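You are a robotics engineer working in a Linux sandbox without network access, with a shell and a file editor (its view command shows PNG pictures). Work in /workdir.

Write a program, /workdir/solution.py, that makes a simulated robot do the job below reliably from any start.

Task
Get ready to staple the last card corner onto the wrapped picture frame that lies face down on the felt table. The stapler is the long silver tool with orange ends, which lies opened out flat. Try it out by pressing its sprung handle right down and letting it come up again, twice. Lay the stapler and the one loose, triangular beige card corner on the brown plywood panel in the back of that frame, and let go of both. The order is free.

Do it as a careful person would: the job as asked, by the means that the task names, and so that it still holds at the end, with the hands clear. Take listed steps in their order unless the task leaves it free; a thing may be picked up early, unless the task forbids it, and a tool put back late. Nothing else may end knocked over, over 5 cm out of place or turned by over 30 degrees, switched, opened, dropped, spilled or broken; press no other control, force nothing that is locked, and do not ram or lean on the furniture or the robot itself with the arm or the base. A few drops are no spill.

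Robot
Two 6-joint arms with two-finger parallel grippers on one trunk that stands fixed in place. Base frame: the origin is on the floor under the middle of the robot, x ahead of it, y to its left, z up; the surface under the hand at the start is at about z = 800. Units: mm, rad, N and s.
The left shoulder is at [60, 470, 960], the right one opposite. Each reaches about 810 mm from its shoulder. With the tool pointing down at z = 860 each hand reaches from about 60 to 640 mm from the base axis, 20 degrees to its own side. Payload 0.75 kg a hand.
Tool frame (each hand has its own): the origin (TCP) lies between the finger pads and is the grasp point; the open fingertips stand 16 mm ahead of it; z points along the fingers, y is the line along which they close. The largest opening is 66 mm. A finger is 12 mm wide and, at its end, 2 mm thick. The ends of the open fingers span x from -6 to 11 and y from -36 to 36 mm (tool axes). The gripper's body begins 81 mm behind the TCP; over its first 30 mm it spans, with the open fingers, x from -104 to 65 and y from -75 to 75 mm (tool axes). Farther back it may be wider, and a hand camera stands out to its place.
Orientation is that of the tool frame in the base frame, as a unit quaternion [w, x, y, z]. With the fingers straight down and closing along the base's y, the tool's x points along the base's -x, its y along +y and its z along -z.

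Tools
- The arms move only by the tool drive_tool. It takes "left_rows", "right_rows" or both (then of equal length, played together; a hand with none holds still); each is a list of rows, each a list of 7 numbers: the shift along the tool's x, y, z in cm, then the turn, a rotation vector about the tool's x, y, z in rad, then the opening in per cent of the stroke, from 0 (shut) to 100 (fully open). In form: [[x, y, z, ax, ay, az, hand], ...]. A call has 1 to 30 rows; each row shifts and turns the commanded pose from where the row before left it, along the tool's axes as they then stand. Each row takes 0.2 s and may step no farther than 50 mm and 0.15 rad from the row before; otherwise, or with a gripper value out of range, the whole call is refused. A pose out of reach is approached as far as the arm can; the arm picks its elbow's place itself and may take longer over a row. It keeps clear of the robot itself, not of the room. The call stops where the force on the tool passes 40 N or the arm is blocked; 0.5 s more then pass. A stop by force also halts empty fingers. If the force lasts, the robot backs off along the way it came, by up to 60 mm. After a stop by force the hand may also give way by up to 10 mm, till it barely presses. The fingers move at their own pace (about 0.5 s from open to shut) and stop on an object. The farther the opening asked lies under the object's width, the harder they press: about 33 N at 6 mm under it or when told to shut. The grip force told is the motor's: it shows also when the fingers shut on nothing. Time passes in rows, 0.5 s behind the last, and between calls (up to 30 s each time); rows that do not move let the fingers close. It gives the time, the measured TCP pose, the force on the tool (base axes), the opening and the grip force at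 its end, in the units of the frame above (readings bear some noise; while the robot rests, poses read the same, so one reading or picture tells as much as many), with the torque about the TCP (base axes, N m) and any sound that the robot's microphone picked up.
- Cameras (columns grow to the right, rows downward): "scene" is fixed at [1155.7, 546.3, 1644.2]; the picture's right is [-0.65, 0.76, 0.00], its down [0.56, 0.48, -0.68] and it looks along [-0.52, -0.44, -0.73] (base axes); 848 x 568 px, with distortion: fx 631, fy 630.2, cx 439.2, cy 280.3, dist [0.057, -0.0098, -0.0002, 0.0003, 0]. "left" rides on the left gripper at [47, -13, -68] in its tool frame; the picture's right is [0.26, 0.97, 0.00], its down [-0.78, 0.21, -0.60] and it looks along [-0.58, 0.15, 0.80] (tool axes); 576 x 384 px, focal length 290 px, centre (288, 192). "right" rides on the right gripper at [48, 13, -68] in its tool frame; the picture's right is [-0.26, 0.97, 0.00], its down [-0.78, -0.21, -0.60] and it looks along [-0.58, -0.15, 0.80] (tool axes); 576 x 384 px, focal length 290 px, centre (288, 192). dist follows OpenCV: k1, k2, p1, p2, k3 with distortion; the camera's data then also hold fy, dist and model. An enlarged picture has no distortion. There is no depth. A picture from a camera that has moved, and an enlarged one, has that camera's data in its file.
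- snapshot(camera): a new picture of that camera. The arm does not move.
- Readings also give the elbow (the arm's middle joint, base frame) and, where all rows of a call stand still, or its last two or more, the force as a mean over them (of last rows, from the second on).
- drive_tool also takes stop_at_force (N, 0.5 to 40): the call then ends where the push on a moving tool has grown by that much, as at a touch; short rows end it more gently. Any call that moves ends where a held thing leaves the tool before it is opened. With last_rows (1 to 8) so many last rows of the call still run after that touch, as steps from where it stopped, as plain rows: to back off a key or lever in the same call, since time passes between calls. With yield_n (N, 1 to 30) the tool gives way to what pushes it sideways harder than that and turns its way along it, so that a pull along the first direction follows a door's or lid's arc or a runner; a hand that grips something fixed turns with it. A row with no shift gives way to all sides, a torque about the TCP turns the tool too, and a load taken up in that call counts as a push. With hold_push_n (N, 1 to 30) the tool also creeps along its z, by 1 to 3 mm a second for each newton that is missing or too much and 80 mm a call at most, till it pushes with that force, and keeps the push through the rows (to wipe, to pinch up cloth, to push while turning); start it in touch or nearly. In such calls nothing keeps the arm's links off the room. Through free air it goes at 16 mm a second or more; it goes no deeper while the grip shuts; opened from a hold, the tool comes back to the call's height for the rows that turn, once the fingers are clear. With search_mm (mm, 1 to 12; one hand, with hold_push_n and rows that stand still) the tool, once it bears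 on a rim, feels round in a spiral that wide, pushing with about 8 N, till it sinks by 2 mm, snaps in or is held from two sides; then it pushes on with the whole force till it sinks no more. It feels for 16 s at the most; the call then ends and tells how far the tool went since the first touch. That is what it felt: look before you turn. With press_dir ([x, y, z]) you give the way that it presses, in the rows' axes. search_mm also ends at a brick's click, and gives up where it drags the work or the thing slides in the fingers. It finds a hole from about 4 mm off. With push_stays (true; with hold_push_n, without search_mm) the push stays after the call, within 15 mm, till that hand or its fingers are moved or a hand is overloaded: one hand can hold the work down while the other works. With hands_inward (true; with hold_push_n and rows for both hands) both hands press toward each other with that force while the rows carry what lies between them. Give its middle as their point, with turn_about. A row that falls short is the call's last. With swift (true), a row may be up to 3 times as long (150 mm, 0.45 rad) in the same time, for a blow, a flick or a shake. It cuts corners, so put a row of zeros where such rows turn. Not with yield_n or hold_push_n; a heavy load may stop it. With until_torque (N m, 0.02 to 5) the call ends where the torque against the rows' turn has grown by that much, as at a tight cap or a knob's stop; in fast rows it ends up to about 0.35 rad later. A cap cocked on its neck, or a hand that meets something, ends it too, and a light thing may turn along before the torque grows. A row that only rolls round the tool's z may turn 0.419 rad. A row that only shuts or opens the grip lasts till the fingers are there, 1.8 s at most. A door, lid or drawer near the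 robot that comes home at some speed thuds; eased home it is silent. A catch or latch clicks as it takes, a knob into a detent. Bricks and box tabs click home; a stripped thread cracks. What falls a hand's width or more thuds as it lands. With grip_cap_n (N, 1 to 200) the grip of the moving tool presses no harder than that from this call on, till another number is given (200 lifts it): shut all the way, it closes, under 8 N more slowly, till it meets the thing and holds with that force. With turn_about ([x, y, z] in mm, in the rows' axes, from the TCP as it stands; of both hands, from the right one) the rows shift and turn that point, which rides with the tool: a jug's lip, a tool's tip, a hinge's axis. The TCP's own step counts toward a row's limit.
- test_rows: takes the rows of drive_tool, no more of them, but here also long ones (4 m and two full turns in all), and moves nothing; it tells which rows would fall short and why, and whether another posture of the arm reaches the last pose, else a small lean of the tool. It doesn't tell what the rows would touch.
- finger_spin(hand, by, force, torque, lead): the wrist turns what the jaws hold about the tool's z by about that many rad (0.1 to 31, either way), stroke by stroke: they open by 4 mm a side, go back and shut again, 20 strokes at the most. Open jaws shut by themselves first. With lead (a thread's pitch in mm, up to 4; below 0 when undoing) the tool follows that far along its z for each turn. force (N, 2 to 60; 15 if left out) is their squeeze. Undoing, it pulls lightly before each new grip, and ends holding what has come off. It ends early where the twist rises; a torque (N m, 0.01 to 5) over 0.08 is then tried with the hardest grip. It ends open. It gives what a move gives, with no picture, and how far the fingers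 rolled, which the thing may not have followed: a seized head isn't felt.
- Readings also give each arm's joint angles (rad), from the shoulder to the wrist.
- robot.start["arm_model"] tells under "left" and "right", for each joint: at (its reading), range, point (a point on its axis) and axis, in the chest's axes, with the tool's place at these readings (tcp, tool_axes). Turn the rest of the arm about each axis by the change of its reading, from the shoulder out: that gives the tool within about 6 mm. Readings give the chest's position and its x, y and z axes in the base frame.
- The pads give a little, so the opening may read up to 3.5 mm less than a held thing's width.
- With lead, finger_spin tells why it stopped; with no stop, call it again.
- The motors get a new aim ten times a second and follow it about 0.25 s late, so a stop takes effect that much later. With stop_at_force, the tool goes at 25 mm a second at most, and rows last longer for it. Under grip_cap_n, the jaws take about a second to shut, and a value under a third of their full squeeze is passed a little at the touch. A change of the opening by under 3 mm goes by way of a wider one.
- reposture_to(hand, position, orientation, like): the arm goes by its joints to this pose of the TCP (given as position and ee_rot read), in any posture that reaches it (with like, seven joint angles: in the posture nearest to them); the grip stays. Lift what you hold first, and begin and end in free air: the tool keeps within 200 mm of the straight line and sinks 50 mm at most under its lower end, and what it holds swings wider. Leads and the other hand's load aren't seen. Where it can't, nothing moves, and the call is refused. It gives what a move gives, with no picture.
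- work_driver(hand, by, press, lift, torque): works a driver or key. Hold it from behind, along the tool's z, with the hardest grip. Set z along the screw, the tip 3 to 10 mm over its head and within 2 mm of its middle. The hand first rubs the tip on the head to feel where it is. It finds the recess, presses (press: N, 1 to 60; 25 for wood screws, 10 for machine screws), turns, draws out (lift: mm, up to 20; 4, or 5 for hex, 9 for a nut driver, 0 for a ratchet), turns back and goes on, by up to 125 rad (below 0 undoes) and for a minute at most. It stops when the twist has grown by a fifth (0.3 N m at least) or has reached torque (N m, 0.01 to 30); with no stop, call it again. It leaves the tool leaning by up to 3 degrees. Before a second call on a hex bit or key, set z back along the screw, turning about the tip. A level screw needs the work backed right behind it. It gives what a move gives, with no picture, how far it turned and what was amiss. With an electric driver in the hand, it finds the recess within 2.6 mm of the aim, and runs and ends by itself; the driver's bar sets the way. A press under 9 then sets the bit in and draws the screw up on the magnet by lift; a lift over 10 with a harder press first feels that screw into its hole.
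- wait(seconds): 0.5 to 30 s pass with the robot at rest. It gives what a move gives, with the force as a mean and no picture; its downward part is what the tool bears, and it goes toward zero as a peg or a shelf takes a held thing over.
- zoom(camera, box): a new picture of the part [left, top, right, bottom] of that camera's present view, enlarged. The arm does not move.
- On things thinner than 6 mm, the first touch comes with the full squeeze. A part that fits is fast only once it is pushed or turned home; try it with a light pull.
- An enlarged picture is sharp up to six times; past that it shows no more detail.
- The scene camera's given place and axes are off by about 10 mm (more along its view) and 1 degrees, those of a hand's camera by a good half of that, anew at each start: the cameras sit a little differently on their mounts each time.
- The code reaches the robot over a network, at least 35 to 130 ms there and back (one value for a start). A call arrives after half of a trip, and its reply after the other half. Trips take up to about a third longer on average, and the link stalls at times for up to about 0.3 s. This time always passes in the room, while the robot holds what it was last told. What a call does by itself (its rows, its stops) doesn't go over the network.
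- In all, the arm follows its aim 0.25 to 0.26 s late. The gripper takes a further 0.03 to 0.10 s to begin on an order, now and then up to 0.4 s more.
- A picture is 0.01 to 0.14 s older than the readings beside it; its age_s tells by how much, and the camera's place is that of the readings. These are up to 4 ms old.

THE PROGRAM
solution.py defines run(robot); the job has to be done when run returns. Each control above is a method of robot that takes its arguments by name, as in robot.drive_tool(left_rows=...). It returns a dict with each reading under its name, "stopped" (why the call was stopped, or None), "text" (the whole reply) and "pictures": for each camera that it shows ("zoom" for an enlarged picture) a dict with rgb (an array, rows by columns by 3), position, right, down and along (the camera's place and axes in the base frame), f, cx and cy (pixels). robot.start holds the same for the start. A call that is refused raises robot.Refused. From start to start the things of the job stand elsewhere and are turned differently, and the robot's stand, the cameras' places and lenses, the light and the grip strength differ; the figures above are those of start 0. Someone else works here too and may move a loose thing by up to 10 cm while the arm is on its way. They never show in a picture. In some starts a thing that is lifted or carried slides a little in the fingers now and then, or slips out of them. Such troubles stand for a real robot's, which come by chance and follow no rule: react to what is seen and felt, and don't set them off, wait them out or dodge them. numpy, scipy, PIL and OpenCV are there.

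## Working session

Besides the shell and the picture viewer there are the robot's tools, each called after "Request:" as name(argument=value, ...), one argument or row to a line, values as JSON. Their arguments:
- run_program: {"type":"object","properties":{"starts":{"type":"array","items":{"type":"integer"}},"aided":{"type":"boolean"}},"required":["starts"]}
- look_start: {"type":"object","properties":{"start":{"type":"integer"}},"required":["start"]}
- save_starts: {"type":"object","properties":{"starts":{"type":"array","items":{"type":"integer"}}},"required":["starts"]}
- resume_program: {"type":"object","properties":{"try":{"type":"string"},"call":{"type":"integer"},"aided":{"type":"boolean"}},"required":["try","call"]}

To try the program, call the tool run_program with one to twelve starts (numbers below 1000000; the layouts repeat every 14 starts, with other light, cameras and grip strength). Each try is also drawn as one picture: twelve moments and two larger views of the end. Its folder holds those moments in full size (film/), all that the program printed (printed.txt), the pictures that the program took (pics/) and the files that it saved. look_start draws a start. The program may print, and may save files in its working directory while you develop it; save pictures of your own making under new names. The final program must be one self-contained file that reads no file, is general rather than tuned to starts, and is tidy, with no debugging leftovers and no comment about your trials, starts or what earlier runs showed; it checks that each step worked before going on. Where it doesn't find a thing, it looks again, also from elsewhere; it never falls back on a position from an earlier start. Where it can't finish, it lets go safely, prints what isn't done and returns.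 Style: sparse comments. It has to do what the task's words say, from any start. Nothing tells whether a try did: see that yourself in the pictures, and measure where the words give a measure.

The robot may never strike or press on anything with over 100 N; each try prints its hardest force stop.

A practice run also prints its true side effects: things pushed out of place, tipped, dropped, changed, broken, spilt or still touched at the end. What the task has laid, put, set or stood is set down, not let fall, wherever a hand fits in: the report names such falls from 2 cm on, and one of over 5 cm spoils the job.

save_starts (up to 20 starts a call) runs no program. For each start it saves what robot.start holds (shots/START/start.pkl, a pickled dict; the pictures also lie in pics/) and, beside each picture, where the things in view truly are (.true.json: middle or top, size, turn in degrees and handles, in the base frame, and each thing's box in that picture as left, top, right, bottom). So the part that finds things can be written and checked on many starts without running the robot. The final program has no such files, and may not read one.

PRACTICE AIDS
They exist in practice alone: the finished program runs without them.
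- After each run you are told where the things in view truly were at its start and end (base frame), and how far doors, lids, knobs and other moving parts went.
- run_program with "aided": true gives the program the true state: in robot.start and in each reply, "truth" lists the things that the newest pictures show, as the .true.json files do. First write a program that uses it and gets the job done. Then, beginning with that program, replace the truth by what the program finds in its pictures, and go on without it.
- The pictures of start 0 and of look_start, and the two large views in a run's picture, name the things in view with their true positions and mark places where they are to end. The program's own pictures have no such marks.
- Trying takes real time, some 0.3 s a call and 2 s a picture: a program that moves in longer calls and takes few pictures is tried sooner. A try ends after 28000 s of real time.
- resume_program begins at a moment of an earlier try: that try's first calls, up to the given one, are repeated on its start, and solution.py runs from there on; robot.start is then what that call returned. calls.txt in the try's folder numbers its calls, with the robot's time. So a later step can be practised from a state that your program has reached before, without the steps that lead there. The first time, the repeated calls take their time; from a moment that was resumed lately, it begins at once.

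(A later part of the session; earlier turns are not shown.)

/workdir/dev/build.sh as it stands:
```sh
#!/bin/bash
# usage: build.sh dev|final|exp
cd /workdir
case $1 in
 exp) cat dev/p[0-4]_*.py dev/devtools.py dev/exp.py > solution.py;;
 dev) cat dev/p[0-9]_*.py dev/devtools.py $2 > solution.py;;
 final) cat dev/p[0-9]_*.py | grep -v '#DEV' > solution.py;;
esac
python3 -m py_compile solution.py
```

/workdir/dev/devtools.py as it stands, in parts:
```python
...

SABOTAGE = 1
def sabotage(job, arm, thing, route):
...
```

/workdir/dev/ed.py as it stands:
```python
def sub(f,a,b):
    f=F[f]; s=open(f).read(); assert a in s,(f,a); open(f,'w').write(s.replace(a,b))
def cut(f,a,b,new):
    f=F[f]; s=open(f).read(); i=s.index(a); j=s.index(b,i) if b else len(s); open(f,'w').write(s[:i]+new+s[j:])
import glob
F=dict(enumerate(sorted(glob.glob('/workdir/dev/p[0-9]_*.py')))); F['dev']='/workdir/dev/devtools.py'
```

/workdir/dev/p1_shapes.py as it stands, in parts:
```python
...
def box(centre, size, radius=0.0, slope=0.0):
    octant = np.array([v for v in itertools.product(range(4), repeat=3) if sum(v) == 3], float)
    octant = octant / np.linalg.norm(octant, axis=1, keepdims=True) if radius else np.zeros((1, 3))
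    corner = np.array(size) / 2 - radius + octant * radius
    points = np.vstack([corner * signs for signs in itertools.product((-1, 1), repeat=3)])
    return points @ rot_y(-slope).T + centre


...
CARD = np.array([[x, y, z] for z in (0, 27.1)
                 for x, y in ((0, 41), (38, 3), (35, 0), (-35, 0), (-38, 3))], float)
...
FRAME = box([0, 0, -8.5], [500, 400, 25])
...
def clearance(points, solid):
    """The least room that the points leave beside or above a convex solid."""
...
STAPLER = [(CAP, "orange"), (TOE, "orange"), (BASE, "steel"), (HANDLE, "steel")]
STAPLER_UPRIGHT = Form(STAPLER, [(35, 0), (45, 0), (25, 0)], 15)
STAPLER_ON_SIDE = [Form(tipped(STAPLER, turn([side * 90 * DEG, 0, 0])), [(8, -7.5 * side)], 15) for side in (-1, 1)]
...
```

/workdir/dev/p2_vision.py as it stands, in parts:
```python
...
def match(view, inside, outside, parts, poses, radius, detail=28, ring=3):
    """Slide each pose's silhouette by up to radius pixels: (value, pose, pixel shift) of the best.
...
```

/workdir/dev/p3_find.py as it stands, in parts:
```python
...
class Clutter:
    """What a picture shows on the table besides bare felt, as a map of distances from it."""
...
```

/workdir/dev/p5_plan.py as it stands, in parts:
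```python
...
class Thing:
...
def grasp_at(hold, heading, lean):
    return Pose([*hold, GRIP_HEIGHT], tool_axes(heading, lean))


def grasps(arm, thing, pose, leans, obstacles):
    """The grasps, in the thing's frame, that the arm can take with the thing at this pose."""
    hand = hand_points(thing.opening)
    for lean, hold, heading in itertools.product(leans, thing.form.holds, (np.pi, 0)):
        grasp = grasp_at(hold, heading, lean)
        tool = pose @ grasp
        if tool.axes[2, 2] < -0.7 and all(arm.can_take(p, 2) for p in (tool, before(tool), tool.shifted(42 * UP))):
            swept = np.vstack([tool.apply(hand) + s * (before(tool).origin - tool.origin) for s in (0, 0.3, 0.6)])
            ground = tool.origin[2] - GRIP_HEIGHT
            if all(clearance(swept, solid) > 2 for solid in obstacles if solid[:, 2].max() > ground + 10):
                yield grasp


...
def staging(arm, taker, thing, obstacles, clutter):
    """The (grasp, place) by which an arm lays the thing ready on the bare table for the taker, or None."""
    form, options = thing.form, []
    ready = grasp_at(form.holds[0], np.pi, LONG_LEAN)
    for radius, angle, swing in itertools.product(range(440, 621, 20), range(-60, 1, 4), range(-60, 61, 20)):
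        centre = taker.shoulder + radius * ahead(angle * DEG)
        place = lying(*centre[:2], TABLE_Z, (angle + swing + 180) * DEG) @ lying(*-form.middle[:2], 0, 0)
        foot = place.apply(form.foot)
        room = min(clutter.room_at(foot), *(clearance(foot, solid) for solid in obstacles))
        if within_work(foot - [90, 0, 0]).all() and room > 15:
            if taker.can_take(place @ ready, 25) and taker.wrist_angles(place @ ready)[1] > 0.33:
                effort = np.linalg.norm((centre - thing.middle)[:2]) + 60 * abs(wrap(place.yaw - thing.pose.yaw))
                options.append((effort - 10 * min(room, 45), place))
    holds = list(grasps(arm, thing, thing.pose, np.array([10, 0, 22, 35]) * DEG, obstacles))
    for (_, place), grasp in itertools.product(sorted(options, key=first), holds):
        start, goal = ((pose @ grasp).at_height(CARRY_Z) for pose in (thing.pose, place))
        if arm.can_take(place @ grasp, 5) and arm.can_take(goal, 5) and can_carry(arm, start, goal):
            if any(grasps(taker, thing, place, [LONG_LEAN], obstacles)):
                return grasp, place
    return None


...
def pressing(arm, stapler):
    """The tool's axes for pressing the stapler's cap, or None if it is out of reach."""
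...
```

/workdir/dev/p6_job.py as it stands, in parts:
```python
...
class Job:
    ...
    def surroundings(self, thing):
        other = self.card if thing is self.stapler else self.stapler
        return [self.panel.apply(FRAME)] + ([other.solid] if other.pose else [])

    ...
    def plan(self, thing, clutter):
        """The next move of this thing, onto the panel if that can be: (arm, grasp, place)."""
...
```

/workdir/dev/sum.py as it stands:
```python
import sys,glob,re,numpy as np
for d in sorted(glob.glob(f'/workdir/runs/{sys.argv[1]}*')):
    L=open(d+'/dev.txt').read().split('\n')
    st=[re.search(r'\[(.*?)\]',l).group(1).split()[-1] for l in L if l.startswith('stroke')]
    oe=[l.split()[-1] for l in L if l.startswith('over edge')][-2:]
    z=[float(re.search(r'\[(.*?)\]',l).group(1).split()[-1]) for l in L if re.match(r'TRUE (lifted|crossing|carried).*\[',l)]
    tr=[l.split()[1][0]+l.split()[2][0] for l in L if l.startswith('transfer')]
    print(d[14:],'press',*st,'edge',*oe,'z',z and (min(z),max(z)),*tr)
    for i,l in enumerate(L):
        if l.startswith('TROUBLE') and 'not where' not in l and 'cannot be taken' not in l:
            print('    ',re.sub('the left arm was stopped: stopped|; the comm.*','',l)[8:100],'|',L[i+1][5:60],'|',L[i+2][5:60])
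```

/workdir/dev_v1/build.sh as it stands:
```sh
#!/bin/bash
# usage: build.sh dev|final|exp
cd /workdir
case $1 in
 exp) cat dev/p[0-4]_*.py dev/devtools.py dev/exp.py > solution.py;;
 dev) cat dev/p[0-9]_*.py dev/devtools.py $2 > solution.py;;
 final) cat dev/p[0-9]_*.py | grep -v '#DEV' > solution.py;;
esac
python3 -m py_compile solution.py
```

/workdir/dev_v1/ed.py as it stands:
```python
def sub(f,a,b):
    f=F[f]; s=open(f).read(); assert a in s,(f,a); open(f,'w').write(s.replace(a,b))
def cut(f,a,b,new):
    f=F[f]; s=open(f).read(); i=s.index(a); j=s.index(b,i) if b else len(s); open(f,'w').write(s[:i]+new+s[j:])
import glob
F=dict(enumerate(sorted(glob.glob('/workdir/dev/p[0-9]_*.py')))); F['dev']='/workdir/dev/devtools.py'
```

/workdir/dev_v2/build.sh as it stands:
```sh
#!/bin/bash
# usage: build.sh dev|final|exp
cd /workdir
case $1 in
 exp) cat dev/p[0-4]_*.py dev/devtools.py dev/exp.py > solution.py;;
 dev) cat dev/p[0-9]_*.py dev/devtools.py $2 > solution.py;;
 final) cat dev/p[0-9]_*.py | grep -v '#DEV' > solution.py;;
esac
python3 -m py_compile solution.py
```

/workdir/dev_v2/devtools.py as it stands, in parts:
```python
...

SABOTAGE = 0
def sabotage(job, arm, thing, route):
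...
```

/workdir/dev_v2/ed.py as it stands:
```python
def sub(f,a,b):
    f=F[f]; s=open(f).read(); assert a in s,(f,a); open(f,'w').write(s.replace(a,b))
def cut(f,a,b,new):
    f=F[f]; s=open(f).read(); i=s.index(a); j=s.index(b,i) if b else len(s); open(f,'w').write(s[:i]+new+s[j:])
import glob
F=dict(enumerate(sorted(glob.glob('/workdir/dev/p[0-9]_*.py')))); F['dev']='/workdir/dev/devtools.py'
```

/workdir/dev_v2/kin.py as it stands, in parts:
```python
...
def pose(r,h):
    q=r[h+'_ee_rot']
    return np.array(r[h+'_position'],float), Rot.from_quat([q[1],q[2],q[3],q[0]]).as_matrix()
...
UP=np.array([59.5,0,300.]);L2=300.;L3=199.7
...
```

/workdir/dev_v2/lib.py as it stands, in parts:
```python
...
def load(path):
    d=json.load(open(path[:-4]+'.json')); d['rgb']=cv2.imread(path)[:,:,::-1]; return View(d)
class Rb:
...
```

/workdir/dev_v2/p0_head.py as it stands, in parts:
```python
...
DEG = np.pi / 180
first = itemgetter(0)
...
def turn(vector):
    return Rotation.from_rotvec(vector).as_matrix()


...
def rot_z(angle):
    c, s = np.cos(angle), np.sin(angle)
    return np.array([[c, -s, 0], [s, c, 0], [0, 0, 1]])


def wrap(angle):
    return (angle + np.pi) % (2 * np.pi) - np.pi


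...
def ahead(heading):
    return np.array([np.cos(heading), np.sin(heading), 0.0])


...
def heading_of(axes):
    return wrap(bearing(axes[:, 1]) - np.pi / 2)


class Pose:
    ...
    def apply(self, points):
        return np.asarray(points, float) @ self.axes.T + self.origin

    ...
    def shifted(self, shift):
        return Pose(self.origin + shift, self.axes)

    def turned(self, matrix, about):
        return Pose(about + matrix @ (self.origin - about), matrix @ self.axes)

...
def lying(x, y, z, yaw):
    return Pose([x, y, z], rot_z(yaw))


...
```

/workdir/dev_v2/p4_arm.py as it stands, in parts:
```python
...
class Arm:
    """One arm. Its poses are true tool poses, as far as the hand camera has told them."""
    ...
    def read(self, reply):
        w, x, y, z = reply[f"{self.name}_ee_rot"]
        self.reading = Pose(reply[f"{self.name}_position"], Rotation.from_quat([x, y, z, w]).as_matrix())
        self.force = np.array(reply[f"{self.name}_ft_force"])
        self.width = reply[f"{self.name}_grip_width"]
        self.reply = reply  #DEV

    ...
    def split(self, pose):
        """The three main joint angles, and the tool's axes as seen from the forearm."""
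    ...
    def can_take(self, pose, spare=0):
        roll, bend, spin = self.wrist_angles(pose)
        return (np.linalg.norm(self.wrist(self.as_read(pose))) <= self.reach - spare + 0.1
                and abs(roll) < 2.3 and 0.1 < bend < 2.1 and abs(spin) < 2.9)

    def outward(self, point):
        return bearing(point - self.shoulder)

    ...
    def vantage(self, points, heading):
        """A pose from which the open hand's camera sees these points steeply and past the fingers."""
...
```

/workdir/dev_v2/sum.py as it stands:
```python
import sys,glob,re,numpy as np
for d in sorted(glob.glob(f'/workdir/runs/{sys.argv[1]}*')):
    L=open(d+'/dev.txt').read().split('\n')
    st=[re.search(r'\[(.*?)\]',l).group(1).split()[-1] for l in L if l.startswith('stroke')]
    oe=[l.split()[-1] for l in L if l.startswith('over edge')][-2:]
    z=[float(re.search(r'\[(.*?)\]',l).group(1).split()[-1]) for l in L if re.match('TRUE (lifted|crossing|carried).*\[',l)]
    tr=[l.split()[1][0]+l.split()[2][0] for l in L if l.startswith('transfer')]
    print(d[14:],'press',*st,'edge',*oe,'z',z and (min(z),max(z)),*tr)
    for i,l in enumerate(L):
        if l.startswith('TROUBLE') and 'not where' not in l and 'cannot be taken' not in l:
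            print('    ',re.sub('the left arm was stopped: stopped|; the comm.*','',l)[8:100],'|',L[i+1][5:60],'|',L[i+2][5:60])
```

Request:
run_program(
  starts=[1,3,7,12],
  aided=true,
)

```text
start 1: the program ran to its end; ended at 343 s after 220 calls; force stops 0; side effects: none; picture: runs/016_start1/film.png
truly, at the start (base frame, mm): stapler handle middle [374.0, 139.0, 822.0], turned to -0.0 degrees (shut 0.0, open 8.0); stapler middle [391.0, 148.0, 805.0], turned -154.0 degrees; frame back top [860.0, 285.0, 821.0], turned -73.0 degrees; card corner middle [327.0, -37.0, 813.0], turned 121.0 degrees; stapler base middle [477.0, 190.0, 802.0], turned to 0.0 degrees (shut 170.0, open 0.0); cardboard strip middle [549.0, -165.0, 801.0], turned -90.0 degrees; screwdriver middle [579.0, 136.0, 812.0], turned 3.0 degrees; screwdriver shaft middle [578.0, 190.0, 811.0], turned 3.0 degrees; picture hanger middle [580.0, -299.0, 807.0], turned 30.0 degrees; cardboard strip middle [720.0, -93.0, 801.0], turned -90.0 degrees; hanging cord middle [522.0, -367.0, 802.0]
truly, at the end (base frame, mm): stapler handle middle [716.0, 327.0, 843.0], turned to -0.0 degrees (shut 0.0, open 8.0); stapler middle [735.0, 330.0, 826.0], turned -172.0 degrees; frame back top [860.0, 285.0, 821.0], turned -73.0 degrees; card corner middle [733.0, 259.0, 835.0], turned -157.0 degrees; hanging cord middle [522.0, -367.0, 802.0]; wood screw middle [596.0, -448.0, 806.0], turned 25.0 degrees; screw tin middle [608.0, -442.0, 807.0], turned -90.0 degrees; picture hanger middle [591.0, -357.0, 807.0], turned -15.0 degrees; picture hanger middle [580.0, -299.0, 807.0], turned 30.0 degrees; screwdriver shaft middle [578.0, 190.0, 811.0], turned 3.0 degrees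; cardboard strip middle [549.0, -165.0, 801.0], turned -90.0 degrees
truly, parts that move: stapler handle turns from 0 (shut) to 8 (open) degrees: -0 at the start, -0 to 8 on the way, -0 at the end; stapler base turns from 170 (shut) to 0 (open) degrees: 0 at the start, 0 to 0.7 on the way, -0 at the end
Looking again, since the left arm was stopped: stopped in row 10 (left hand): the held thing left the tool; the commanded pose is now the measured one.
Looking again, since the stapler is not where it was.
Looking again, since SABOTAGE.

start 3: the program ran to its end; ended at 329 s after 217 calls; force stops 0; side effects: screwdriver was pushed out of place; picture: runs/016_start3/film.png
truly, at the start (base frame, mm): stapler handle middle [408.0, 92.0, 822.0], turned to -0.0 degrees (shut 0.0, open 8.0); stapler middle [422.0, 80.0, 805.0], turned 137.0 degrees; frame back top [860.0, 285.0, 821.0], turned -73.0 degrees; card corner middle [312.0, 29.0, 813.0], turned 170.0 degrees; stapler base middle [491.0, 14.0, 802.0], turned to 0.0 degrees (shut 170.0, open 0.0); cardboard strip middle [549.0, -165.0, 801.0], turned -90.0 degrees; screwdriver middle [579.0, 136.0, 812.0], turned 3.0 degrees; screwdriver shaft middle [578.0, 190.0, 811.0], turned 3.0 degrees; picture hanger middle [580.0, -299.0, 807.0], turned 30.0 degrees; hanging cord middle [522.0, -367.0, 802.0]; cardboard strip middle [720.0, -93.0, 801.0], turned -90.0 degrees; picture hanger middle [591.0, -357.0, 807.0], turned -15.0 degrees
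truly, at the end (base frame, mm): stapler handle middle [710.0, 334.0, 843.0], turned to -0.0 degrees (shut 0.0, open 8.0); stapler middle [728.0, 340.0, 826.0], turned -162.0 degrees; frame back top [860.0, 285.0, 821.0], turned -73.0 degrees; card corner middle [745.0, 269.0, 835.0], turned 13.0 degrees; hanging cord middle [522.0, -367.0, 802.0]; wood screw middle [596.0, -448.0, 806.0], turned 25.0 degrees; wood screw middle [602.0, -427.0, 806.0], turned -50.0 degrees; screw tin middle [608.0, -442.0, 807.0], turned -90.0 degrees; picture hanger middle [591.0, -357.0, 807.0], turned -15.0 degrees; wood screw middle [613.0, -430.0, 806.0], turned 102.0 degrees; wood screw middle [620.0, -460.0, 806.0], turned -179.0 degrees; picture hanger middle [580.0, -299.0, 807.0], turned 30.0 degrees; cardboard strip middle [549.0, -165.0, 801.0], turned -90.0 degrees; screwdriver shaft middle [611.0, 198.0, 811.0], turned -162.0 degrees
truly, parts that move: stapler handle turns from 0 (shut) to 8 (open) degrees: -0 at the start, -0 to 8 on the way, -0 at the end; stapler base turns from 170 (shut) to 0 (open) degrees: 0 at the start, 0 to 1.5 on the way, -0 at the end
Looking again, since SABOTAGE.
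Looking again, since SABOTAGE.
Looking again, since the fingers missed the card corner.

start 7: the program ran to its end; ended at 259 s after 197 calls; force stops 0; side effects: none; picture: runs/016_start7/film.png
truly, at the start (base frame, mm): stapler handle middle [481.0, -29.0, 822.0], turned to -0.0 degrees (shut 0.0, open 8.0); stapler middle [465.0, -19.0, 805.0], turned -32.0 degrees; frame back top [860.0, 285.0, 821.0], turned -73.0 degrees; card corner middle [339.0, -34.0, 813.0], turned -44.0 degrees; stapler base middle [384.0, 32.0, 802.0], turned to 0.0 degrees (shut 170.0, open 0.0); cardboard strip middle [549.0, -165.0, 801.0], turned -90.0 degrees; screwdriver middle [579.0, 136.0, 812.0], turned 3.0 degrees; screwdriver shaft middle [578.0, 191.0, 811.0], turned 3.0 degrees; picture hanger middle [580.0, -299.0, 807.0], turned 30.0 degrees; hanging cord middle [522.0, -367.0, 802.0]; cardboard strip middle [720.0, -93.0, 801.0], turned -90.0 degrees
truly, at the end (base frame, mm): stapler handle middle [551.0, -88.0, 822.0], turned to -0.0 degrees (shut 0.0, open 8.0); stapler middle [535.0, -78.0, 805.0], turned -35.0 degrees; frame back top [860.0, 285.0, 821.0], turned -73.0 degrees; card corner middle [740.0, 274.0, 835.0], turned 15.0 degrees; hanging cord middle [522.0, -367.0, 802.0]; wood screw middle [596.0, -448.0, 806.0], turned 25.0 degrees; wood screw middle [602.0, -427.0, 806.0], turned -50.0 degrees; screw tin middle [608.0, -442.0, 807.0], turned -90.0 degrees; picture hanger middle [591.0, -357.0, 807.0], turned -15.0 degrees; wood screw middle [613.0, -430.0, 806.0], turned 102.0 degrees; picture hanger middle [580.0, -299.0, 807.0], turned 30.0 degrees; screwdriver shaft middle [578.0, 189.0, 811.0], turned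 3.0 degrees; cardboard strip middle [549.0, -165.0, 801.0], turned -90.0 degrees
truly, parts that move: stapler handle turns from 0 (shut) to 8 (open) degrees: -0 at the start, -0 to -0 on the way, -0 at the end; stapler base turns from 170 (shut) to 0 (open) degrees: 0 at the start, 0 to 0 on the way, 0 at the end
Looking again, since the stapler is not where it was.
Looking again, since the stapler cannot be taken as things lie.
Looking again, since SABOTAGE.
Looking again, since the fingers missed the card corner.
Looking again, since the stapler cannot be taken as things lie.
Looking again, since the stapler cannot be taken as things lie.
Looking again, since the stapler cannot be taken as things lie.
Looking again, since the stapler cannot be taken as things lie.
Looking again, since the stapler cannot be taken as things lie.
Looking again, since the stapler cannot be taken as things lie.
Looking again, since the stapler cannot be taken as things lie.
Looking again, since the stapler cannot be taken as things lie.
Looking again, since the stapler cannot be taken as things lie.
Looking again, since the stapler cannot be taken as things lie.
Looking again, since the stapler cannot be taken as things lie.
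Looking again, since the stapler cannot be taken as things lie.
Looking again, since the stapler cannot be taken as things lie.
Looking again, since the stapler cannot be taken as things lie.
Not done: the stapler's handle was pressed 0 of 2 times.
Not done: the stapler was not seen lying on the panel.

start 12: the program ran to its end; ended at 287 s after 195 calls; force stops 0; side effects: none; picture: runs/016_start12/film.png
truly, at the start (base frame, mm): stapler handle middle [366.0, 104.0, 822.0], turned to -0.0 degrees (shut 0.0, open 8.0); stapler middle [376.0, 120.0, 805.0], turned -120.0 degrees; frame back top [860.0, 285.0, 821.0], turned -73.0 degrees; card corner middle [337.0, -12.0, 813.0], turned 166.0 degrees; stapler base middle [423.0, 203.0, 802.0], turned to 0.0 degrees (shut 170.0, open 0.0); cardboard strip middle [549.0, -165.0, 801.0], turned -90.0 degrees; screwdriver shaft middle [578.0, 190.0, 811.0], turned 3.0 degrees; screwdriver middle [579.0, 136.0, 812.0], turned 3.0 degrees; picture hanger middle [580.0, -299.0, 807.0], turned 30.0 degrees; cardboard strip middle [720.0, -93.0, 801.0], turned -90.0 degrees; hanging cord middle [522.0, -367.0, 802.0]; picture hanger middle [591.0, -357.0, 807.0], turned -15.0 degrees
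truly, at the end (base frame, mm): stapler handle middle [714.0, 340.0, 843.0], turned to -0.0 degrees (shut 0.0, open 8.0); stapler middle [732.0, 345.0, 826.0], turned -163.0 degrees; frame back top [860.0, 285.0, 821.0], turned -73.0 degrees; card corner middle [726.0, 257.0, 835.0], turned -152.0 degrees; hanging cord middle [522.0, -367.0, 802.0]; wood screw middle [596.0, -448.0, 806.0], turned 25.0 degrees; wood screw middle [602.0, -427.0, 806.0], turned -50.0 degrees; screw tin middle [608.0, -442.0, 807.0], turned -90.0 degrees; wood screw middle [613.0, -430.0, 806.0], turned 102.0 degrees; picture hanger middle [591.0, -357.0, 807.0], turned -15.0 degrees; picture hanger middle [580.0, -299.0, 807.0], turned 30.0 degrees; screwdriver shaft middle [579.0, 190.0, 811.0], turned 0.0 degrees; cardboard strip middle [549.0, -165.0, 801.0], turned -90.0 degrees
truly, parts that move: stapler handle turns from 0 (shut) to 8 (open) degrees: -0 at the start, -0 to 8 on the way, -0 at the end; stapler base turns from 170 (shut) to 0 (open) degrees: 0 at the start, 0 to 6.7 on the way, -0 at the end
Looking again, since SABOTAGE.
Looking again, since SABOTAGE.
```

```bash
cd /workdir && python3 dev/sum.py 016 2>&1 | cut -c1-200 | uniq | head -40
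```

```text
016_start1 press 8.7 10.4 edge -10.12 -5.38 z (830.0, 849.0) ls ls lc lc ls ls
      in row 10 (left hand): the held thing left the tool | stapler [420. 226. 800.] -157.0 tilt 0 base -0.0 | card corner [324.1 -36.3 800. ] -104.0 tilt 0
     SABOTAGE | stapler [446. 299. 800.] 164.0 tilt 0 base 0.0 | card corner [708.8 246.2 822. ] -23.0 tilt 0
016_start12 press 9.8 10.1 edge -12.22 2.87 z (836.0, 856.0) ls ls ls lc lc
     SABOTAGE | stapler [596. 276. 822.] -145.0 tilt 16 base 6.5 | card corner [334.4 -13.5 800. ] -59.0 tilt 0
     SABOTAGE | stapler [769. 357. 821.] -163.0 tilt 0 base 0.0 | card corner [634.7 241.3 825. ] -25.0 tilt 0
016_start3 press 10.9 11.1 edge -6.05 -21.38 z (836.0, 843.0) ls ls lc lc lc lc
     SABOTAGE | stapler [742. 338. 822.] -167.0 tilt 1 base 1.5 | card corner [309.5 27.3 800. ] -55.0 tilt 0
     SABOTAGE | stapler [765. 352. 821.] -162.0 tilt 0 base -0.0 | card corner [568.6 260.5 810. ] 120.0 tilt 22
     the fingers missed the card corner | stapler [765. 352. 821.] -162.0 tilt 0 base -0.0 | card corner [561. 264.2 800. ] 94.0 tilt 0
016_start7 press edge 180.15 -18.52 z (841.0, 842.0) lc lc lc
     SABOTAGE | stapler [503. -55. 800.] -35.0 tilt 0 base 0.0 | card corner [562.3 244.9 808. ] 130.0 tilt 18
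     the fingers missed the card corner | stapler [503. -55. 800.] -35.0 tilt 0 base 0.0 | card corner [553.8 247. 800. ] 110.0 tilt 0
```

```bash
cd /workdir/dev && grep -v '^follow\|^recognise' ../runs/016_start7/dev.txt | sed 's/array//g' | cut -c1-130 | tail -7; cat > t25.py <<'E'
from lib import *
r=Rb(7); L,R=Arm(r,'left'),Arm(r,'right')
f=[x for x in sorted(glob.glob('../runs/016_start7/pics/*scene.png')) if '/000_' not in x][0]
v=load(f); panel=lying(860,285,821,17*DEG)
st=Thing('s',[STAPLER_UPRIGHT],None,0,0); st.pose=lying(432,1,800,-32*DEG)
card=lying(342,-34,800,91*DEG).apply(CARD)
cl=Clutter(v,[st.solid,card]); st.pose=lying(503,-55,800,-35*DEG)
obs=[panel.apply(FRAME)]
for a in (L,R):
    print(a.name,pressing(a,st.pose) is not None,[(g.origin[0],round(heading_of(g.axes)/DEG)) for g in grasps(a,st,st.pose,np.array([10,0,22,35])*DEG,obs)])
    p=staging(a,L,st,obs,cl); print(p and (p[1].origin,p[1].yaw/DEG))
E
python3 t25.py
```

```text
TRUE stapler [503. -55. 800.] -35.0 tilt 0 base 0.0
TRUE card corner [741.5 276.6 822. ] 150.0 tilt 0
inspect left stapler [505.2 -58.1 800.6] -35.17 0.0
TRUE stapler [503. -55. 800.] -35.0 tilt 0 base 0.0
TROUBLE the stapler cannot be taken as things lie
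TRUE stapler [503. -55. 800.] -35.0 tilt 0 base 0.0
TRUE card corner [741.5 276.6 822. ] 150.0 tilt 0
left False []
None
right True []
None
```

```bash
cd /workdir/dev && python3 - <<'E'
import glob,re,numpy as np
for f in sorted(glob.glob('../runs/0[01]*/dev.txt')):
    L=open(f).read().split('\n'); last=None
    for i,l in enumerate(L):
        m=re.match(r'TRUE.* stapler \[(.*?)\] (\S+)',l)
        if m:
            now=np.array([*map(float,m.group(1).split()),float(m.group(2))])
            if last is not None and l.startswith('TRUE stapler') and abs(last[2]-800)<2 and np.linalg.norm(now[:2]-last[:2])>12 and 'SAB' not in L[i-1]:
                print(f[8:-8],last[[0,1,3]],(now-last)[[0,1,3]],end='; ')
            last=now
E
cat > cover.py <<'E'
from lib import *
from multiprocessing import Pool
cv2.setNumThreads(1)
def dev(*a): pass
def setup(k):
    r=Rb(k); job=Job(r)
    T={}
    for f in glob.glob(f'../shots/{k}/pics/*.true.json'):
        t=json.load(open(f)); T.update({x['name']:x for x in (t if isinstance(t,list) else t['things'])})
    job.panel=lying(*T['frame back']['top'],17*DEG)
    c=T['card corner']; yaw=wrap((c['yaw']+135)*DEG)
    job.card.pose=lying(*(c['centre']+rot_z(yaw)@[0,-3,-13]),yaw)
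    job.stapler.pose=lying(*T['stapler handle']['pivot'][:2],800,T['stapler']['yaw']*DEG)
    job.sd=lying(*T['screwdriver']['centre'][:2],800,0).apply(box([0,42,13],[26,175,26]))
    d=[x for x in sorted(glob.glob('../runs/0*')) if int(x.split('start')[1])%14==k and len(glob.glob(x+'/pics/*scene.png'))>1]
    v=load([x for x in sorted(glob.glob(d[-1]+'/pics/*scene.png')) if '/000_' not in x][0])
    job.clutter=Clutter(v,[job.stapler.solid,job.card.solid])
    return job
def one(k):
    try: job=setup(k)
    except KeyError as e: return []
    rng=np.random.default_rng(k); thing=getattr(job,sys.argv[1]); other=job.card if thing is job.stapler else job.stapler
    P=thing.pose; O=other.pose; out=[]
    while len(out)<int(sys.argv[2]):
        thing.pose=P; other.pose=O
        thing.pose=P.turned(rot_z(rng.uniform(-35,35)*DEG),thing.middle).shifted(rng.uniform(50,100)*ahead(rng.uniform(0,7)))
        foot=thing.pose.apply(thing.form.foot)
        if foot[:,0].min()<235 or min(clearance(foot,s) for s in (job.sd,*job.surroundings(thing)))<5: continue
        start=thing.pose; log=''; job.presses=0; thing.setbacks=3
        if thing is job.card: job.presses=2; other.laid=True; other.pose=lying(768,job.panel.origin[1]+72,821,-163*DEG)
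        for _ in range(6):
            if job.presses<2 and any(pressing(a,thing.pose) is not None for a in (job.left,job.right)): job.presses=2; log+='p'
            try: arm,g,place=job.plan(thing,job.clutter)
            except Trouble:
                if other.pose is O: other.pose=lying(740,job.panel.origin[1]-10,821,152*DEG); log+='c'; continue
                log+='X'; break
            thing.pose=place
            if place.origin[2]>810: log+='D'; break
            log+=arm.name[0]
        out.append((k,log,start.origin[:2].round(),round(start.yaw/DEG)))
    return out
res=sum(Pool(2).map(one,range(14),1),[])
import collections; print(collections.Counter(r[1] for r in res))
print([f'{r[0]} {r[1]} {r[2]} {r[3]}' for r in res if r[1][-1]!='D'][:30])
E
echo; time python3 cover.py stapler 20
```

```text
008_start7 [432.   2. -32.] [23. 61. 39.]; 010_start1 [ 426.  165. -154.] [-29.  40. -24.]; 010_start2 [449. 110. -93.] [-22. -68.  -5.]; 011_start18 [ 457.  -33. -168.] [-13. -81.  33.]; 011_start22 [ 462.  125. -116.] [ -2.  72. -18.]; 011_start25 [383. 192.  49.] [ 40. -52. -39.]; 013_start14 [ 438.  -11. -171.] [-27.  49. 333.]; 013_start15 [ 426.  165. -154.] [-45.  32. -19.]; 013_start18 [ 436.  -17. -172.] [ 12. -63.  37.]; 013_start24 [463.  73.  78.] [33. 87. -4.]; 014_start7 [435.   1.  88.] [22. 44. -9.]; 015_start33 [384.  82. -92.] [-30. -91.  -9.]; 015_start37 [426.  68.  61.] [-21. -72.  -9.]; 015_start41 [404. 111. 176.] [ -32.  -37. -343.]; 015_start43 [ 426.  165. -154.] [ 53.  54. -12.]; 015_start50 [ 423.  116. -164.] [-47. -47.  13.]; 016_start1 [ 420.  226. -157.] [ 26.  73. 321.]; 016_start7 [432.   2. -32.] [ 71. -57.  -3.]; 
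Counter({'pD': 130, 'plD': 97, 'prD': 37, 'pcX': 7, 'lpD': 4, 'cX': 3, 'rpD': 1, 'pcD': 1})
['6 pcX [499. -46.] -52', '6 pcX [536. -76.] -60', '6 pcX [516. -35.] -36', '6 pcX [532. -73.] -56', '6 cX [523. -23.] -7', '6 pcX [508. -53.] -50', '7 cX [530.   8.] -8', '10 pcX [545.   5.] -58', '10 pcX [528. -23.] -53', '10 cX [549. -11.] -44']
real	5m45.509s
user	10m42.398s
sys	0m25.933s
```

```bash
cd /workdir/dev && cat > t26.py <<'E'
from lib import *
r=Rb(7); L,R=Arm(r,'left'),Arm(r,'right'); print(L.hand,L.reach)
starts=[]
for k in range(14):
    T={}
    for f in glob.glob(f'../shots/{k}/pics/*.true.json'):
        t=json.load(open(f)); T.update({x['name']:x for x in (t if isinstance(t,list) else t['things'])})
    starts.append(lying(*T['stapler handle']['pivot'][:2],800,T['stapler']['yaw']*DEG))
rng=np.random.default_rng(0); poses=[]
for P in starts:
    for _ in range(100):
        poses.append(P.turned(rot_z(rng.uniform(-40,40)*DEG),P.apply([20,0,0])).shifted(rng.uniform(45,100)*ahead(rng.uniform(0,2*np.pi))))
def ok(P,holds,leans,tilts):
    for a,h,l,hd,t in itertools.product((L,R),holds,leans,(np.pi,0),tilts):
        tool=P@grasp_at((h,0),hd,l*DEG)
        tool=tool.turned(turn(P.axes[:,0]*t*DEG),tool.origin)
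        if a.can_take(tool,2) and a.can_take(tool.shifted(42*UP),2): return True
for holds,leans,tilts in (((35,45,25),(0,10,22,35),(0,)),((35,45,25,12),(0,10,22,35,45),(0,)),((35,55,25,12),(0,10,22,35,45),(0,)),((35,55,25,3),(0,10,22,35,47),(0,)),((35,55,25,3),(0,10,22,35,47),(0,-12,12))):
    poses=[P for P in poses if not ok(P,holds,leans,tilts)]; print(holds,leans,tilts,len(poses)/14,'%')
print([(*P.origin[:2].round().tolist(),round(P.yaw/DEG)) for P in poses])
E
python3 t26.py
```

```text
199.8162656041795 587.891245170931
(35, 45, 25) (0, 10, 22, 35) (0,) 1.9285714285714286 %
(35, 45, 25, 12) (0, 10, 22, 35, 45) (0,) 0.07142857142857142 %
(35, 55, 25, 12) (0, 10, 22, 35, 45) (0,) 0.07142857142857142 %
(35, 55, 25, 3) (0, 10, 22, 35, 47) (0,) 0.0 %
(35, 55, 25, 3) (0, 10, 22, 35, 47) (0, -12, 12) 0.0 %
[]
```

```bash
cd /workdir && python3 - <<'E'
exec(open('/workdir/dev/ed.py').read())
sub(1,'[(35, 0), (45, 0), (25, 0)], 15)','[(35, 0), (45, 0), (25, 0), (10, 0)], 15)')
sub(5,'for lean, hold, heading in itertools.product(leans, thing.form.holds, (np.pi, 0)):','for hold, lean, heading in itertools.product(thing.form.holds, leans, (np.pi, 0)):')
sub(5,'''    holds = list(grasps(arm, thing, thing.pose, np.array([10, 0, 22, 35]) * DEG, obstacles))
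    for (_, place), grasp in itertools.product(sorted(options, key=first), holds):
''','''    holds = grasps(arm, thing, thing.pose, np.array([10, 22, 0, 35, 45]) * DEG, obstacles)
    moves = [(effort + 6 * rank, grasp, place) for rank, grasp in enumerate(holds) for effort, place in options]
    for _, grasp, place in sorted(moves, key=first):
''')
sub(5,'''The grasps, in the thing's frame, that the arm can take with the thing at this pose.''','''The grasps, in the thing's frame, that the arm can take with the thing at this pose, best first.''')
sub('dev','SABOTAGE = 1','SABOTAGE = 0')
E
dev/build.sh dev; cd dev; python3 - <<'E'
s=open('cover.py').read()
s=s.replace("""            if job.presses<2 and any(pressing(a,thing.pose) is not None for a in (job.left,job.right)): job.presses=2; log+='p'
""","""            left, right = (np.linalg.norm((thing.middle - arm.shoulder)[:2]) for arm in (job.left, job.right))
            a = job.left if left < max(720, right) else job.right
            if left>660 and not a.vantage(thing.solid,a.outward(thing.middle)): log+='V'; break
            if job.presses<2 and pressing(a,thing.pose) is not None: job.presses=2; log+='p'
""").replace("log+=arm.name[0]","log+=arm.name[0]+('!' if g.origin[0]==10 else '')+('^' if g.axes[2,2]>-.72 else '')").replace('default_rng(k)','default_rng(k+100)')
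open('cover.py','w').write(s)
E
(python3 cover.py stapler 30 > ../tmp/cover_s.txt 2>&1; python3 cover.py card 15 > ../tmp/cover_c.txt 2>&1) &
sleep 1
```

```text
(no output)
```

Request:
run_program(
  starts=[7],
  aided=true,
)

```text
start 7: the program ran to its end; ended at 274 s after 175 calls; force stops 0; side effects: none; picture: runs/017_start7/film.png
truly, at the start (base frame, mm): stapler handle middle [481.0, -29.0, 822.0], turned to -0.0 degrees (shut 0.0, open 8.0); stapler middle [465.0, -19.0, 805.0], turned -32.0 degrees; frame back top [860.0, 285.0, 821.0], turned -73.0 degrees; card corner middle [339.0, -34.0, 813.0], turned -44.0 degrees; stapler base middle [384.0, 32.0, 802.0], turned to 0.0 degrees (shut 170.0, open 0.0); cardboard strip middle [549.0, -165.0, 801.0], turned -90.0 degrees; screwdriver middle [579.0, 136.0, 812.0], turned 3.0 degrees; screwdriver shaft middle [578.0, 191.0, 811.0], turned 3.0 degrees; picture hanger middle [580.0, -299.0, 807.0], turned 30.0 degrees; hanging cord middle [522.0, -367.0, 802.0]; cardboard strip middle [720.0, -93.0, 801.0], turned -90.0 degrees
truly, at the end (base frame, mm): stapler handle middle [715.0, 334.0, 843.0], turned to -0.0 degrees (shut 0.0, open 8.0); stapler middle [733.0, 340.0, 826.0], turned -164.0 degrees; frame back top [860.0, 285.0, 821.0], turned -73.0 degrees; card corner middle [745.0, 269.0, 835.0], turned 16.0 degrees; hanging cord middle [522.0, -367.0, 802.0]; wood screw middle [596.0, -448.0, 806.0], turned 25.0 degrees; wood screw middle [602.0, -427.0, 806.0], turned -50.0 degrees; screw tin middle [608.0, -442.0, 807.0], turned -90.0 degrees; picture hanger middle [591.0, -357.0, 807.0], turned -15.0 degrees; wood screw middle [613.0, -430.0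, 806.0], turned 102.0 degrees; screwdriver shaft middle [578.0, 191.0, 811.0], turned 3.0 degrees; cardboard strip middle [549.0, -165.0, 801.0], turned -90.0 degrees
truly, parts that move: stapler handle turns from 0 (shut) to 8 (open) degrees: -0 at the start, -0 to 8 on the way, -0 at the end; stapler base turns from 170 (shut) to 0 (open) degrees: 0 at the start, 0 to 0.4 on the way, -0 at the end
Looking again, since the left arm was stopped: stopped in row 10 (left hand): the held thing left the tool; the commanded pose is now the measured one.
```

```bash
cd /workdir && python3 dev/sum.py 017; grep -E '^transfer|^down|^gripped|TRUE (lifted|put)|^in hand' runs/017_start7/dev.txt | cut -c1-120; for i in $(seq 56); do [ -s tmp/cover_s.txt ] && break; sleep 10; done; cat tmp/cover_s.txt
```

```text
017_start7 press 8.1 8.1 edge -12.92 -23.09 z (840.0, 847.0) ls ls ls lc
      in row 10 (left hand): the held thing left the tool | stapler [435. 56. 800.] 72.0 tilt 0 base 0.0 | card corner [342. -33.9 800. ] 91.0 tilt 0
transfer left stapler [45. 0. 21.5] 22.0 to [436.3 58.3 800. ] 72.0 28
down [-0.4 -0.9 -0.3] [-13.6 17.5 -2.3]
gripped stapler 14.1 [-0.3 -0.9 -0. ]
in hand 0.93 0.61 14.1
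TRUE lifted 14.1 stapler [433. 1. 840.] -32.0 tilt 0 base 0.0
TRUE put stapler [435. 53. 800.] 72.0 tilt 0 base -0.0
transfer left stapler [35. 0. 21.5] 39.0 to [765.4 355.5 821.4] -163.19 33
down [-0.8 0.9 0.4] [ 1. -0.8 -0.7]
gripped stapler 15.6 [-0.7 0.9 0.6]
in hand 0.49 1.12 15.6
transfer left stapler [35. 0. 21.5] 39.0 to [765.4 355.5 821.4] -163.19 33
down [ 1.5 -0.4 5.7] [ 3. -1.6 -1.5]
gripped stapler 15.8 [ 1.4 -0.6 5.5]
in hand 0.53 0.5 15.8
TRUE lifted 15.8 stapler [437. 56. 841.] 72.0 tilt 0 base 0.0
in hand 0.6 0.71 15.8
TRUE put stapler [770. 351. 821.] -164.0 tilt 0 base -0.0
transfer left card corner [ 0. 20.5 21.5] 39.0 to [743.1 273.5 821.4] 156.81 30
down [ 0.8 -0.7 4.6] [-1. 0.9 -0.1]
gripped card corner 39.5 [ 0.4 -1.6 4.9]
in hand 1.0 0.98 39.5
TRUE lifted 38.2 card corner [345. -34.3 841. ] 85.0 tilt 4
in hand 0.85 4.74 38.2
TRUE put card corner [746.5 271.6 822. ] 151.0 tilt 0
Counter({'pD': 198, 'plD': 131, 'prD': 31, 'lpD': 28, 'l^pD': 12, 'rpD': 9, 'l!^pD': 5, 'pl^D': 3, 'r^pD': 1, 'pr^D': 1, 'pclD': 1})
[]
```

```bash
cd /workdir && cat tmp/cover_c.txt; cat > dev/force.py <<'E'

_plan, _grasps = Job.plan, grasps
def forced(self, thing, clutter):
    global grasps
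    n = self.__dict__.setdefault("forced", {}); k = n[thing.name] = n.get(thing.name, 0) + 1
    if k == 1 and thing is self.stapler:
        grasps = lambda a, t, p, leans, o: (g for g in _grasps(a, t, p, leans, o) if len(leans) == 1 or (g.origin[0] == 10 and g.axes[2, 2] > -0.72))
        plan = staging(self.left, self.left, thing, self.surroundings(thing), clutter)
        grasps = _grasps
        if plan: return (self.left, *plan)
    if k <= (2 if thing is self.stapler else 1) and not n.get(thing.name + "r"):
        plan = staging(self.right, self.left, thing, self.surroundings(thing), clutter)
        if plan:
            n[thing.name + "r"] = 1
            return (self.right, *plan)
    return _plan(self, thing, clutter)
Job.plan = forced
E
dev/build.sh dev dev/force.py
```

```text
(no output)
```

Request:
run_program(
  starts=[48,52,56,60,63],
  aided=true,
)

```text
start 48: the program ran to its end; ended at 291 s after 191 calls; force stops 0; side effects: none; picture: runs/018_start48/film.png
truly, at the start (base frame, mm): stapler handle middle [503.0, -52.0, 822.0], turned to -0.0 degrees (shut 0.0, open 8.0); stapler middle [486.0, -44.0, 805.0], turned -26.0 degrees; frame back top [860.0, 285.0, 821.0], turned -73.0 degrees; card corner middle [269.0, 199.0, 813.0], turned 1.0 degrees; stapler base middle [400.0, -2.0, 802.0], turned to 0.0 degrees (shut 170.0, open 0.0); cardboard strip middle [549.0, -165.0, 801.0], turned -90.0 degrees; screwdriver middle [579.0, 136.0, 812.0], turned 3.0 degrees; screwdriver shaft middle [578.0, 191.0, 811.0], turned 3.0 degrees; hanging cord middle [522.0, -367.0, 802.0]; cardboard strip middle [720.0, -93.0, 801.0], turned -90.0 degrees
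truly, at the end (base frame, mm): stapler handle middle [717.0, 338.0, 843.0], turned to -0.0 degrees (shut 0.0, open 8.0); stapler middle [735.0, 344.0, 826.0], turned -163.0 degrees; frame back top [860.0, 285.0, 821.0], turned -73.0 degrees; card corner middle [751.0, 266.0, 835.0], turned 17.0 degrees; hanging cord middle [522.0, -367.0, 802.0]; wood screw middle [602.0, -427.0, 806.0], turned -50.0 degrees; screw tin middle [608.0, -442.0, 807.0], turned -90.0 degrees; screwdriver shaft middle [578.0, 191.0, 811.0], turned 3.0 degrees; cardboard strip middle [549.0, -165.0, 801.0], turned -90.0 degrees
truly, parts that move: stapler handle turns from 0 (shut) to 8 (open) degrees: -0 at the start, -0 to 8 on the way, -0 at the end; stapler base turns from 170 (shut) to 0 (open) degrees: 0 at the start, 0 to 0.3 on the way, -0 at the end
Looking again, since the fingers did not get down beside the stapler.

start 52: the program ran to its end; ended at 272 s after 180 calls; force stops 0; side effects: none; picture: runs/018_start52/film.png
truly, at the start (base frame, mm): stapler handle middle [493.0, -6.0, 822.0], turned to -0.0 degrees (shut 0.0, open 8.0); stapler middle [484.0, 11.0, 805.0], turned -63.0 degrees; frame back top [860.0, 285.0, 821.0], turned -73.0 degrees; card corner middle [337.0, 63.0, 813.0], turned 115.0 degrees; cardboard strip middle [549.0, -165.0, 801.0], turned -90.0 degrees; stapler base middle [442.0, 96.0, 802.0], turned to 0.0 degrees (shut 170.0, open 0.0); picture hanger middle [580.0, -299.0, 807.0], turned 30.0 degrees; hanging cord middle [522.0, -367.0, 802.0]; screwdriver shaft middle [578.0, 190.0, 811.0], turned 3.0 degrees; screwdriver middle [579.0, 136.0, 812.0], turned 3.0 degrees; cardboard strip middle [720.0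, -93.0, 801.0], turned -90.0 degrees
truly, at the end (base frame, mm): stapler handle middle [711.0, 335.0, 843.0], turned to -0.0 degrees (shut 0.0, open 8.0); stapler middle [729.0, 340.0, 826.0], turned -162.0 degrees; frame back top [860.0, 285.0, 821.0], turned -73.0 degrees; card corner middle [744.0, 271.0, 835.0], turned 22.0 degrees; hanging cord middle [522.0, -367.0, 802.0]; wood screw middle [596.0, -448.0, 806.0], turned 25.0 degrees; wood screw middle [602.0, -427.0, 806.0], turned -50.0 degrees; screw tin middle [608.0, -442.0, 807.0], turned -90.0 degrees; wood screw middle [613.0, -430.0, 806.0], turned 102.0 degrees; picture hanger middle [591.0, -357.0, 807.0], turned -15.0 degrees; picture hanger middle [580.0, -299.0, 807.0], turned 30.0 degrees; screwdriver shaft middle [578.0, 190.0, 811.0], turned 3.0 degrees; cardboard strip middle [549.0, -165.0, 801.0], turned -90.0 degrees
truly, parts that move: stapler handle turns from 0 (shut) to 8 (open) degrees: -0 at the start, -0 to 8 on the way, -0 at the end; stapler base turns from 170 (shut) to 0 (open) degrees: 0 at the start, 0 to 0.3 on the way, -0 at the end

start 56: the program ran to its end; ended at 220 s after 154 calls; force stops 0; side effects: none; picture: runs/018_start56/film.png
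truly, at the start (base frame, mm): stapler handle middle [402.0, -29.0, 822.0], turned to -0.0 degrees (shut 0.0, open 8.0); stapler middle [420.0, -23.0, 805.0], turned -163.0 degrees; frame back top [860.0, 285.0, 821.0], turned -73.0 degrees; card corner middle [358.0, 145.0, 813.0], turned 39.0 degrees; stapler base middle [511.0, 4.0, 802.0], turned to 0.0 degrees (shut 170.0, open 0.0); screwdriver shaft middle [578.0, 190.0, 811.0], turned 3.0 degrees; screwdriver middle [579.0, 136.0, 812.0], turned 3.0 degrees; cardboard strip middle [549.0, -165.0, 801.0], turned -90.0 degrees; picture hanger middle [580.0, -299.0, 807.0], turned 30.0 degrees; hanging cord middle [522.0, -367.0, 802.0]; cardboard strip middle [720.0, -93.0, 801.0], turned -90.0 degrees
truly, at the end (base frame, mm): stapler handle middle [715.0, 329.0, 843.0], turned to -0.0 degrees (shut 0.0, open 8.0); stapler middle [733.0, 333.0, 826.0], turned -168.0 degrees; frame back top [860.0, 285.0, 821.0], turned -73.0 degrees; card corner middle [735.0, 272.0, 835.0], turned 15.0 degrees; hanging cord middle [522.0, -367.0, 802.0]; wood screw middle [596.0, -448.0, 806.0], turned 25.0 degrees; screw tin middle [608.0, -442.0, 807.0], turned -90.0 degrees; picture hanger middle [580.0, -299.0, 807.0], turned 30.0 degrees; screwdriver shaft middle [578.0, 190.0, 811.0], turned 3.0 degrees; cardboard strip middle [549.0, -165.0, 801.0], turned -90.0 degrees
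truly, parts that move: stapler handle turns from 0 (shut) to 8 (open) degrees: -0 at the start, -0 to 8 on the way, -0 at the end; stapler base turns from 170 (shut) to 0 (open) degrees: 0 at the start, 0 to 0.3 on the way, -0 at the end

start 60: the program ran to its end; ended at 289 s after 200 calls; force stops 0; side effects: none; picture: runs/018_start60/film.png
truly, at the start (base frame, mm): stapler handle middle [401.0, -45.0, 822.0], turned to -0.0 degrees (shut 0.0, open 8.0); stapler middle [419.0, -41.0, 805.0], turned -168.0 degrees; frame back top [860.0, 285.0, 821.0], turned -73.0 degrees; card corner middle [267.0, -26.0, 813.0], turned -177.0 degrees; screwdriver shaft middle [578.0, 190.0, 811.0], turned 3.0 degrees; screwdriver middle [579.0, 136.0, 812.0], turned 3.0 degrees; stapler base middle [512.0, -22.0, 802.0], turned to 0.0 degrees (shut 170.0, open 0.0); cardboard strip middle [549.0, -165.0, 801.0], turned -90.0 degrees
truly, at the end (base frame, mm): stapler handle middle [716.0, 332.0, 843.0], turned to -0.0 degrees (shut 0.0, open 8.0); stapler middle [733.0, 337.0, 826.0], turned -162.0 degrees; frame back top [860.0, 285.0, 821.0], turned -73.0 degrees; card corner middle [745.0, 267.0, 835.0], turned 21.0 degrees; hanging cord middle [522.0, -367.0, 802.0]; wood screw middle [596.0, -448.0, 806.0], turned 25.0 degrees; wood screw middle [602.0, -427.0, 806.0], turned -50.0 degrees; screw tin middle [608.0, -442.0, 807.0], turned -90.0 degrees; picture hanger middle [591.0, -357.0, 807.0], turned -15.0 degrees; wood screw middle [613.0, -430.0, 806.0], turned 102.0 degrees; picture hanger middle [580.0, -299.0, 807.0], turned 30.0 degrees; screwdriver shaft middle [578.0, 190.0, 811.0], turned 3.0 degrees; cardboard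 strip middle [549.0, -165.0, 801.0], turned -90.0 degrees
truly, parts that move: stapler handle turns from 0 (shut) to 8 (open) degrees: -0 at the start, -0 to 8 on the way, -0 at the end; stapler base turns from 170 (shut) to 0 (open) degrees: 0 at the start, 0 to 0.2 on the way, -0 at the end
Looking again, since the stapler is not where it was.

start 63: the program ran to its end; ended at 404 s after 252 calls; force stops 3, the hardest at 40 N; side effects: stapler was dropped, not set down; stapler was let fall 5 cm into its place; picture: runs/018_start63/film.png
truly, at the start (base frame, mm): stapler handle middle [481.0, -29.0, 822.0], turned to -0.0 degrees (shut 0.0, open 8.0); stapler middle [465.0, -19.0, 805.0], turned -32.0 degrees; frame back top [860.0, 285.0, 821.0], turned -73.0 degrees; card corner middle [339.0, -34.0, 813.0], turned -44.0 degrees; stapler base middle [384.0, 32.0, 802.0], turned to 0.0 degrees (shut 170.0, open 0.0); cardboard strip middle [549.0, -165.0, 801.0], turned -90.0 degrees; picture hanger middle [580.0, -299.0, 807.0], turned 30.0 degrees; hanging cord middle [522.0, -367.0, 802.0]; picture hanger middle [591.0, -357.0, 807.0], turned -15.0 degrees; screwdriver shaft middle [578.0, 190.0, 811.0], turned 3.0 degrees; screwdriver middle [579.0, 136.0, 812.0], turned 3.0 degrees; cardboard strip middle [720.0, -93.0, 801.0], turned -90.0 degrees; wood screw middle [602.0, -427.0, 806.0], turned -50.0 degrees
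truly, at the end (base frame, mm): stapler handle middle [733.0, 332.0, 843.0], turned to -0.0 degrees (shut 0.0, open 8.0); stapler middle [752.0, 336.0, 826.0], turned -167.0 degrees; frame back top [860.0, 285.0, 821.0], turned -73.0 degrees; card corner middle [748.0, 274.0, 835.0], turned 4.0 degrees; hanging cord middle [522.0, -367.0, 802.0]; wood screw middle [596.0, -448.0, 806.0], turned 25.0 degrees; wood screw middle [602.0, -427.0, 806.0], turned -50.0 degrees; screw tin middle [608.0, -442.0, 807.0], turned -90.0 degrees; picture hanger middle [591.0, -357.0, 807.0], turned -15.0 degrees; wood screw middle [613.0, -430.0, 806.0], turned 102.0 degrees; wood screw middle [620.0, -460.0, 806.0], turned -179.0 degrees; picture hanger middle [580.0, -299.0, 807.0], turned 30.0 degrees; screwdriver shaft middle [578.0, 190.0, 811.0], turned 3.0 degrees; cardboard strip middle [549.0, -165.0, 801.0], turned -90.0 degrees
truly, parts that move: stapler handle turns from 0 (shut) to 8 (open) degrees: -0 at the start, -0 to 8 on the way, -0 at the end; stapler base turns from 170 (shut) to 0 (open) degrees: 0 at the start, 0 to 1.6 on the way, -0 at the end
Looking again, since the fingers missed the stapler.
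Looking again, since the left arm was stopped: stopped in row 10 (left hand): the held thing left the tool; the commanded pose is now the measured one.
Looking again, since the left arm was stopped: stopped in row 8 (left hand): the held thing left the tool; the commanded pose is now the measured one.
Looking again, since the left arm was stopped: stopped in row 5 (left hand): the force on the tool passed its limit at 40 N (the readings are from after the stop); the commanded pose is now the measured one.
```

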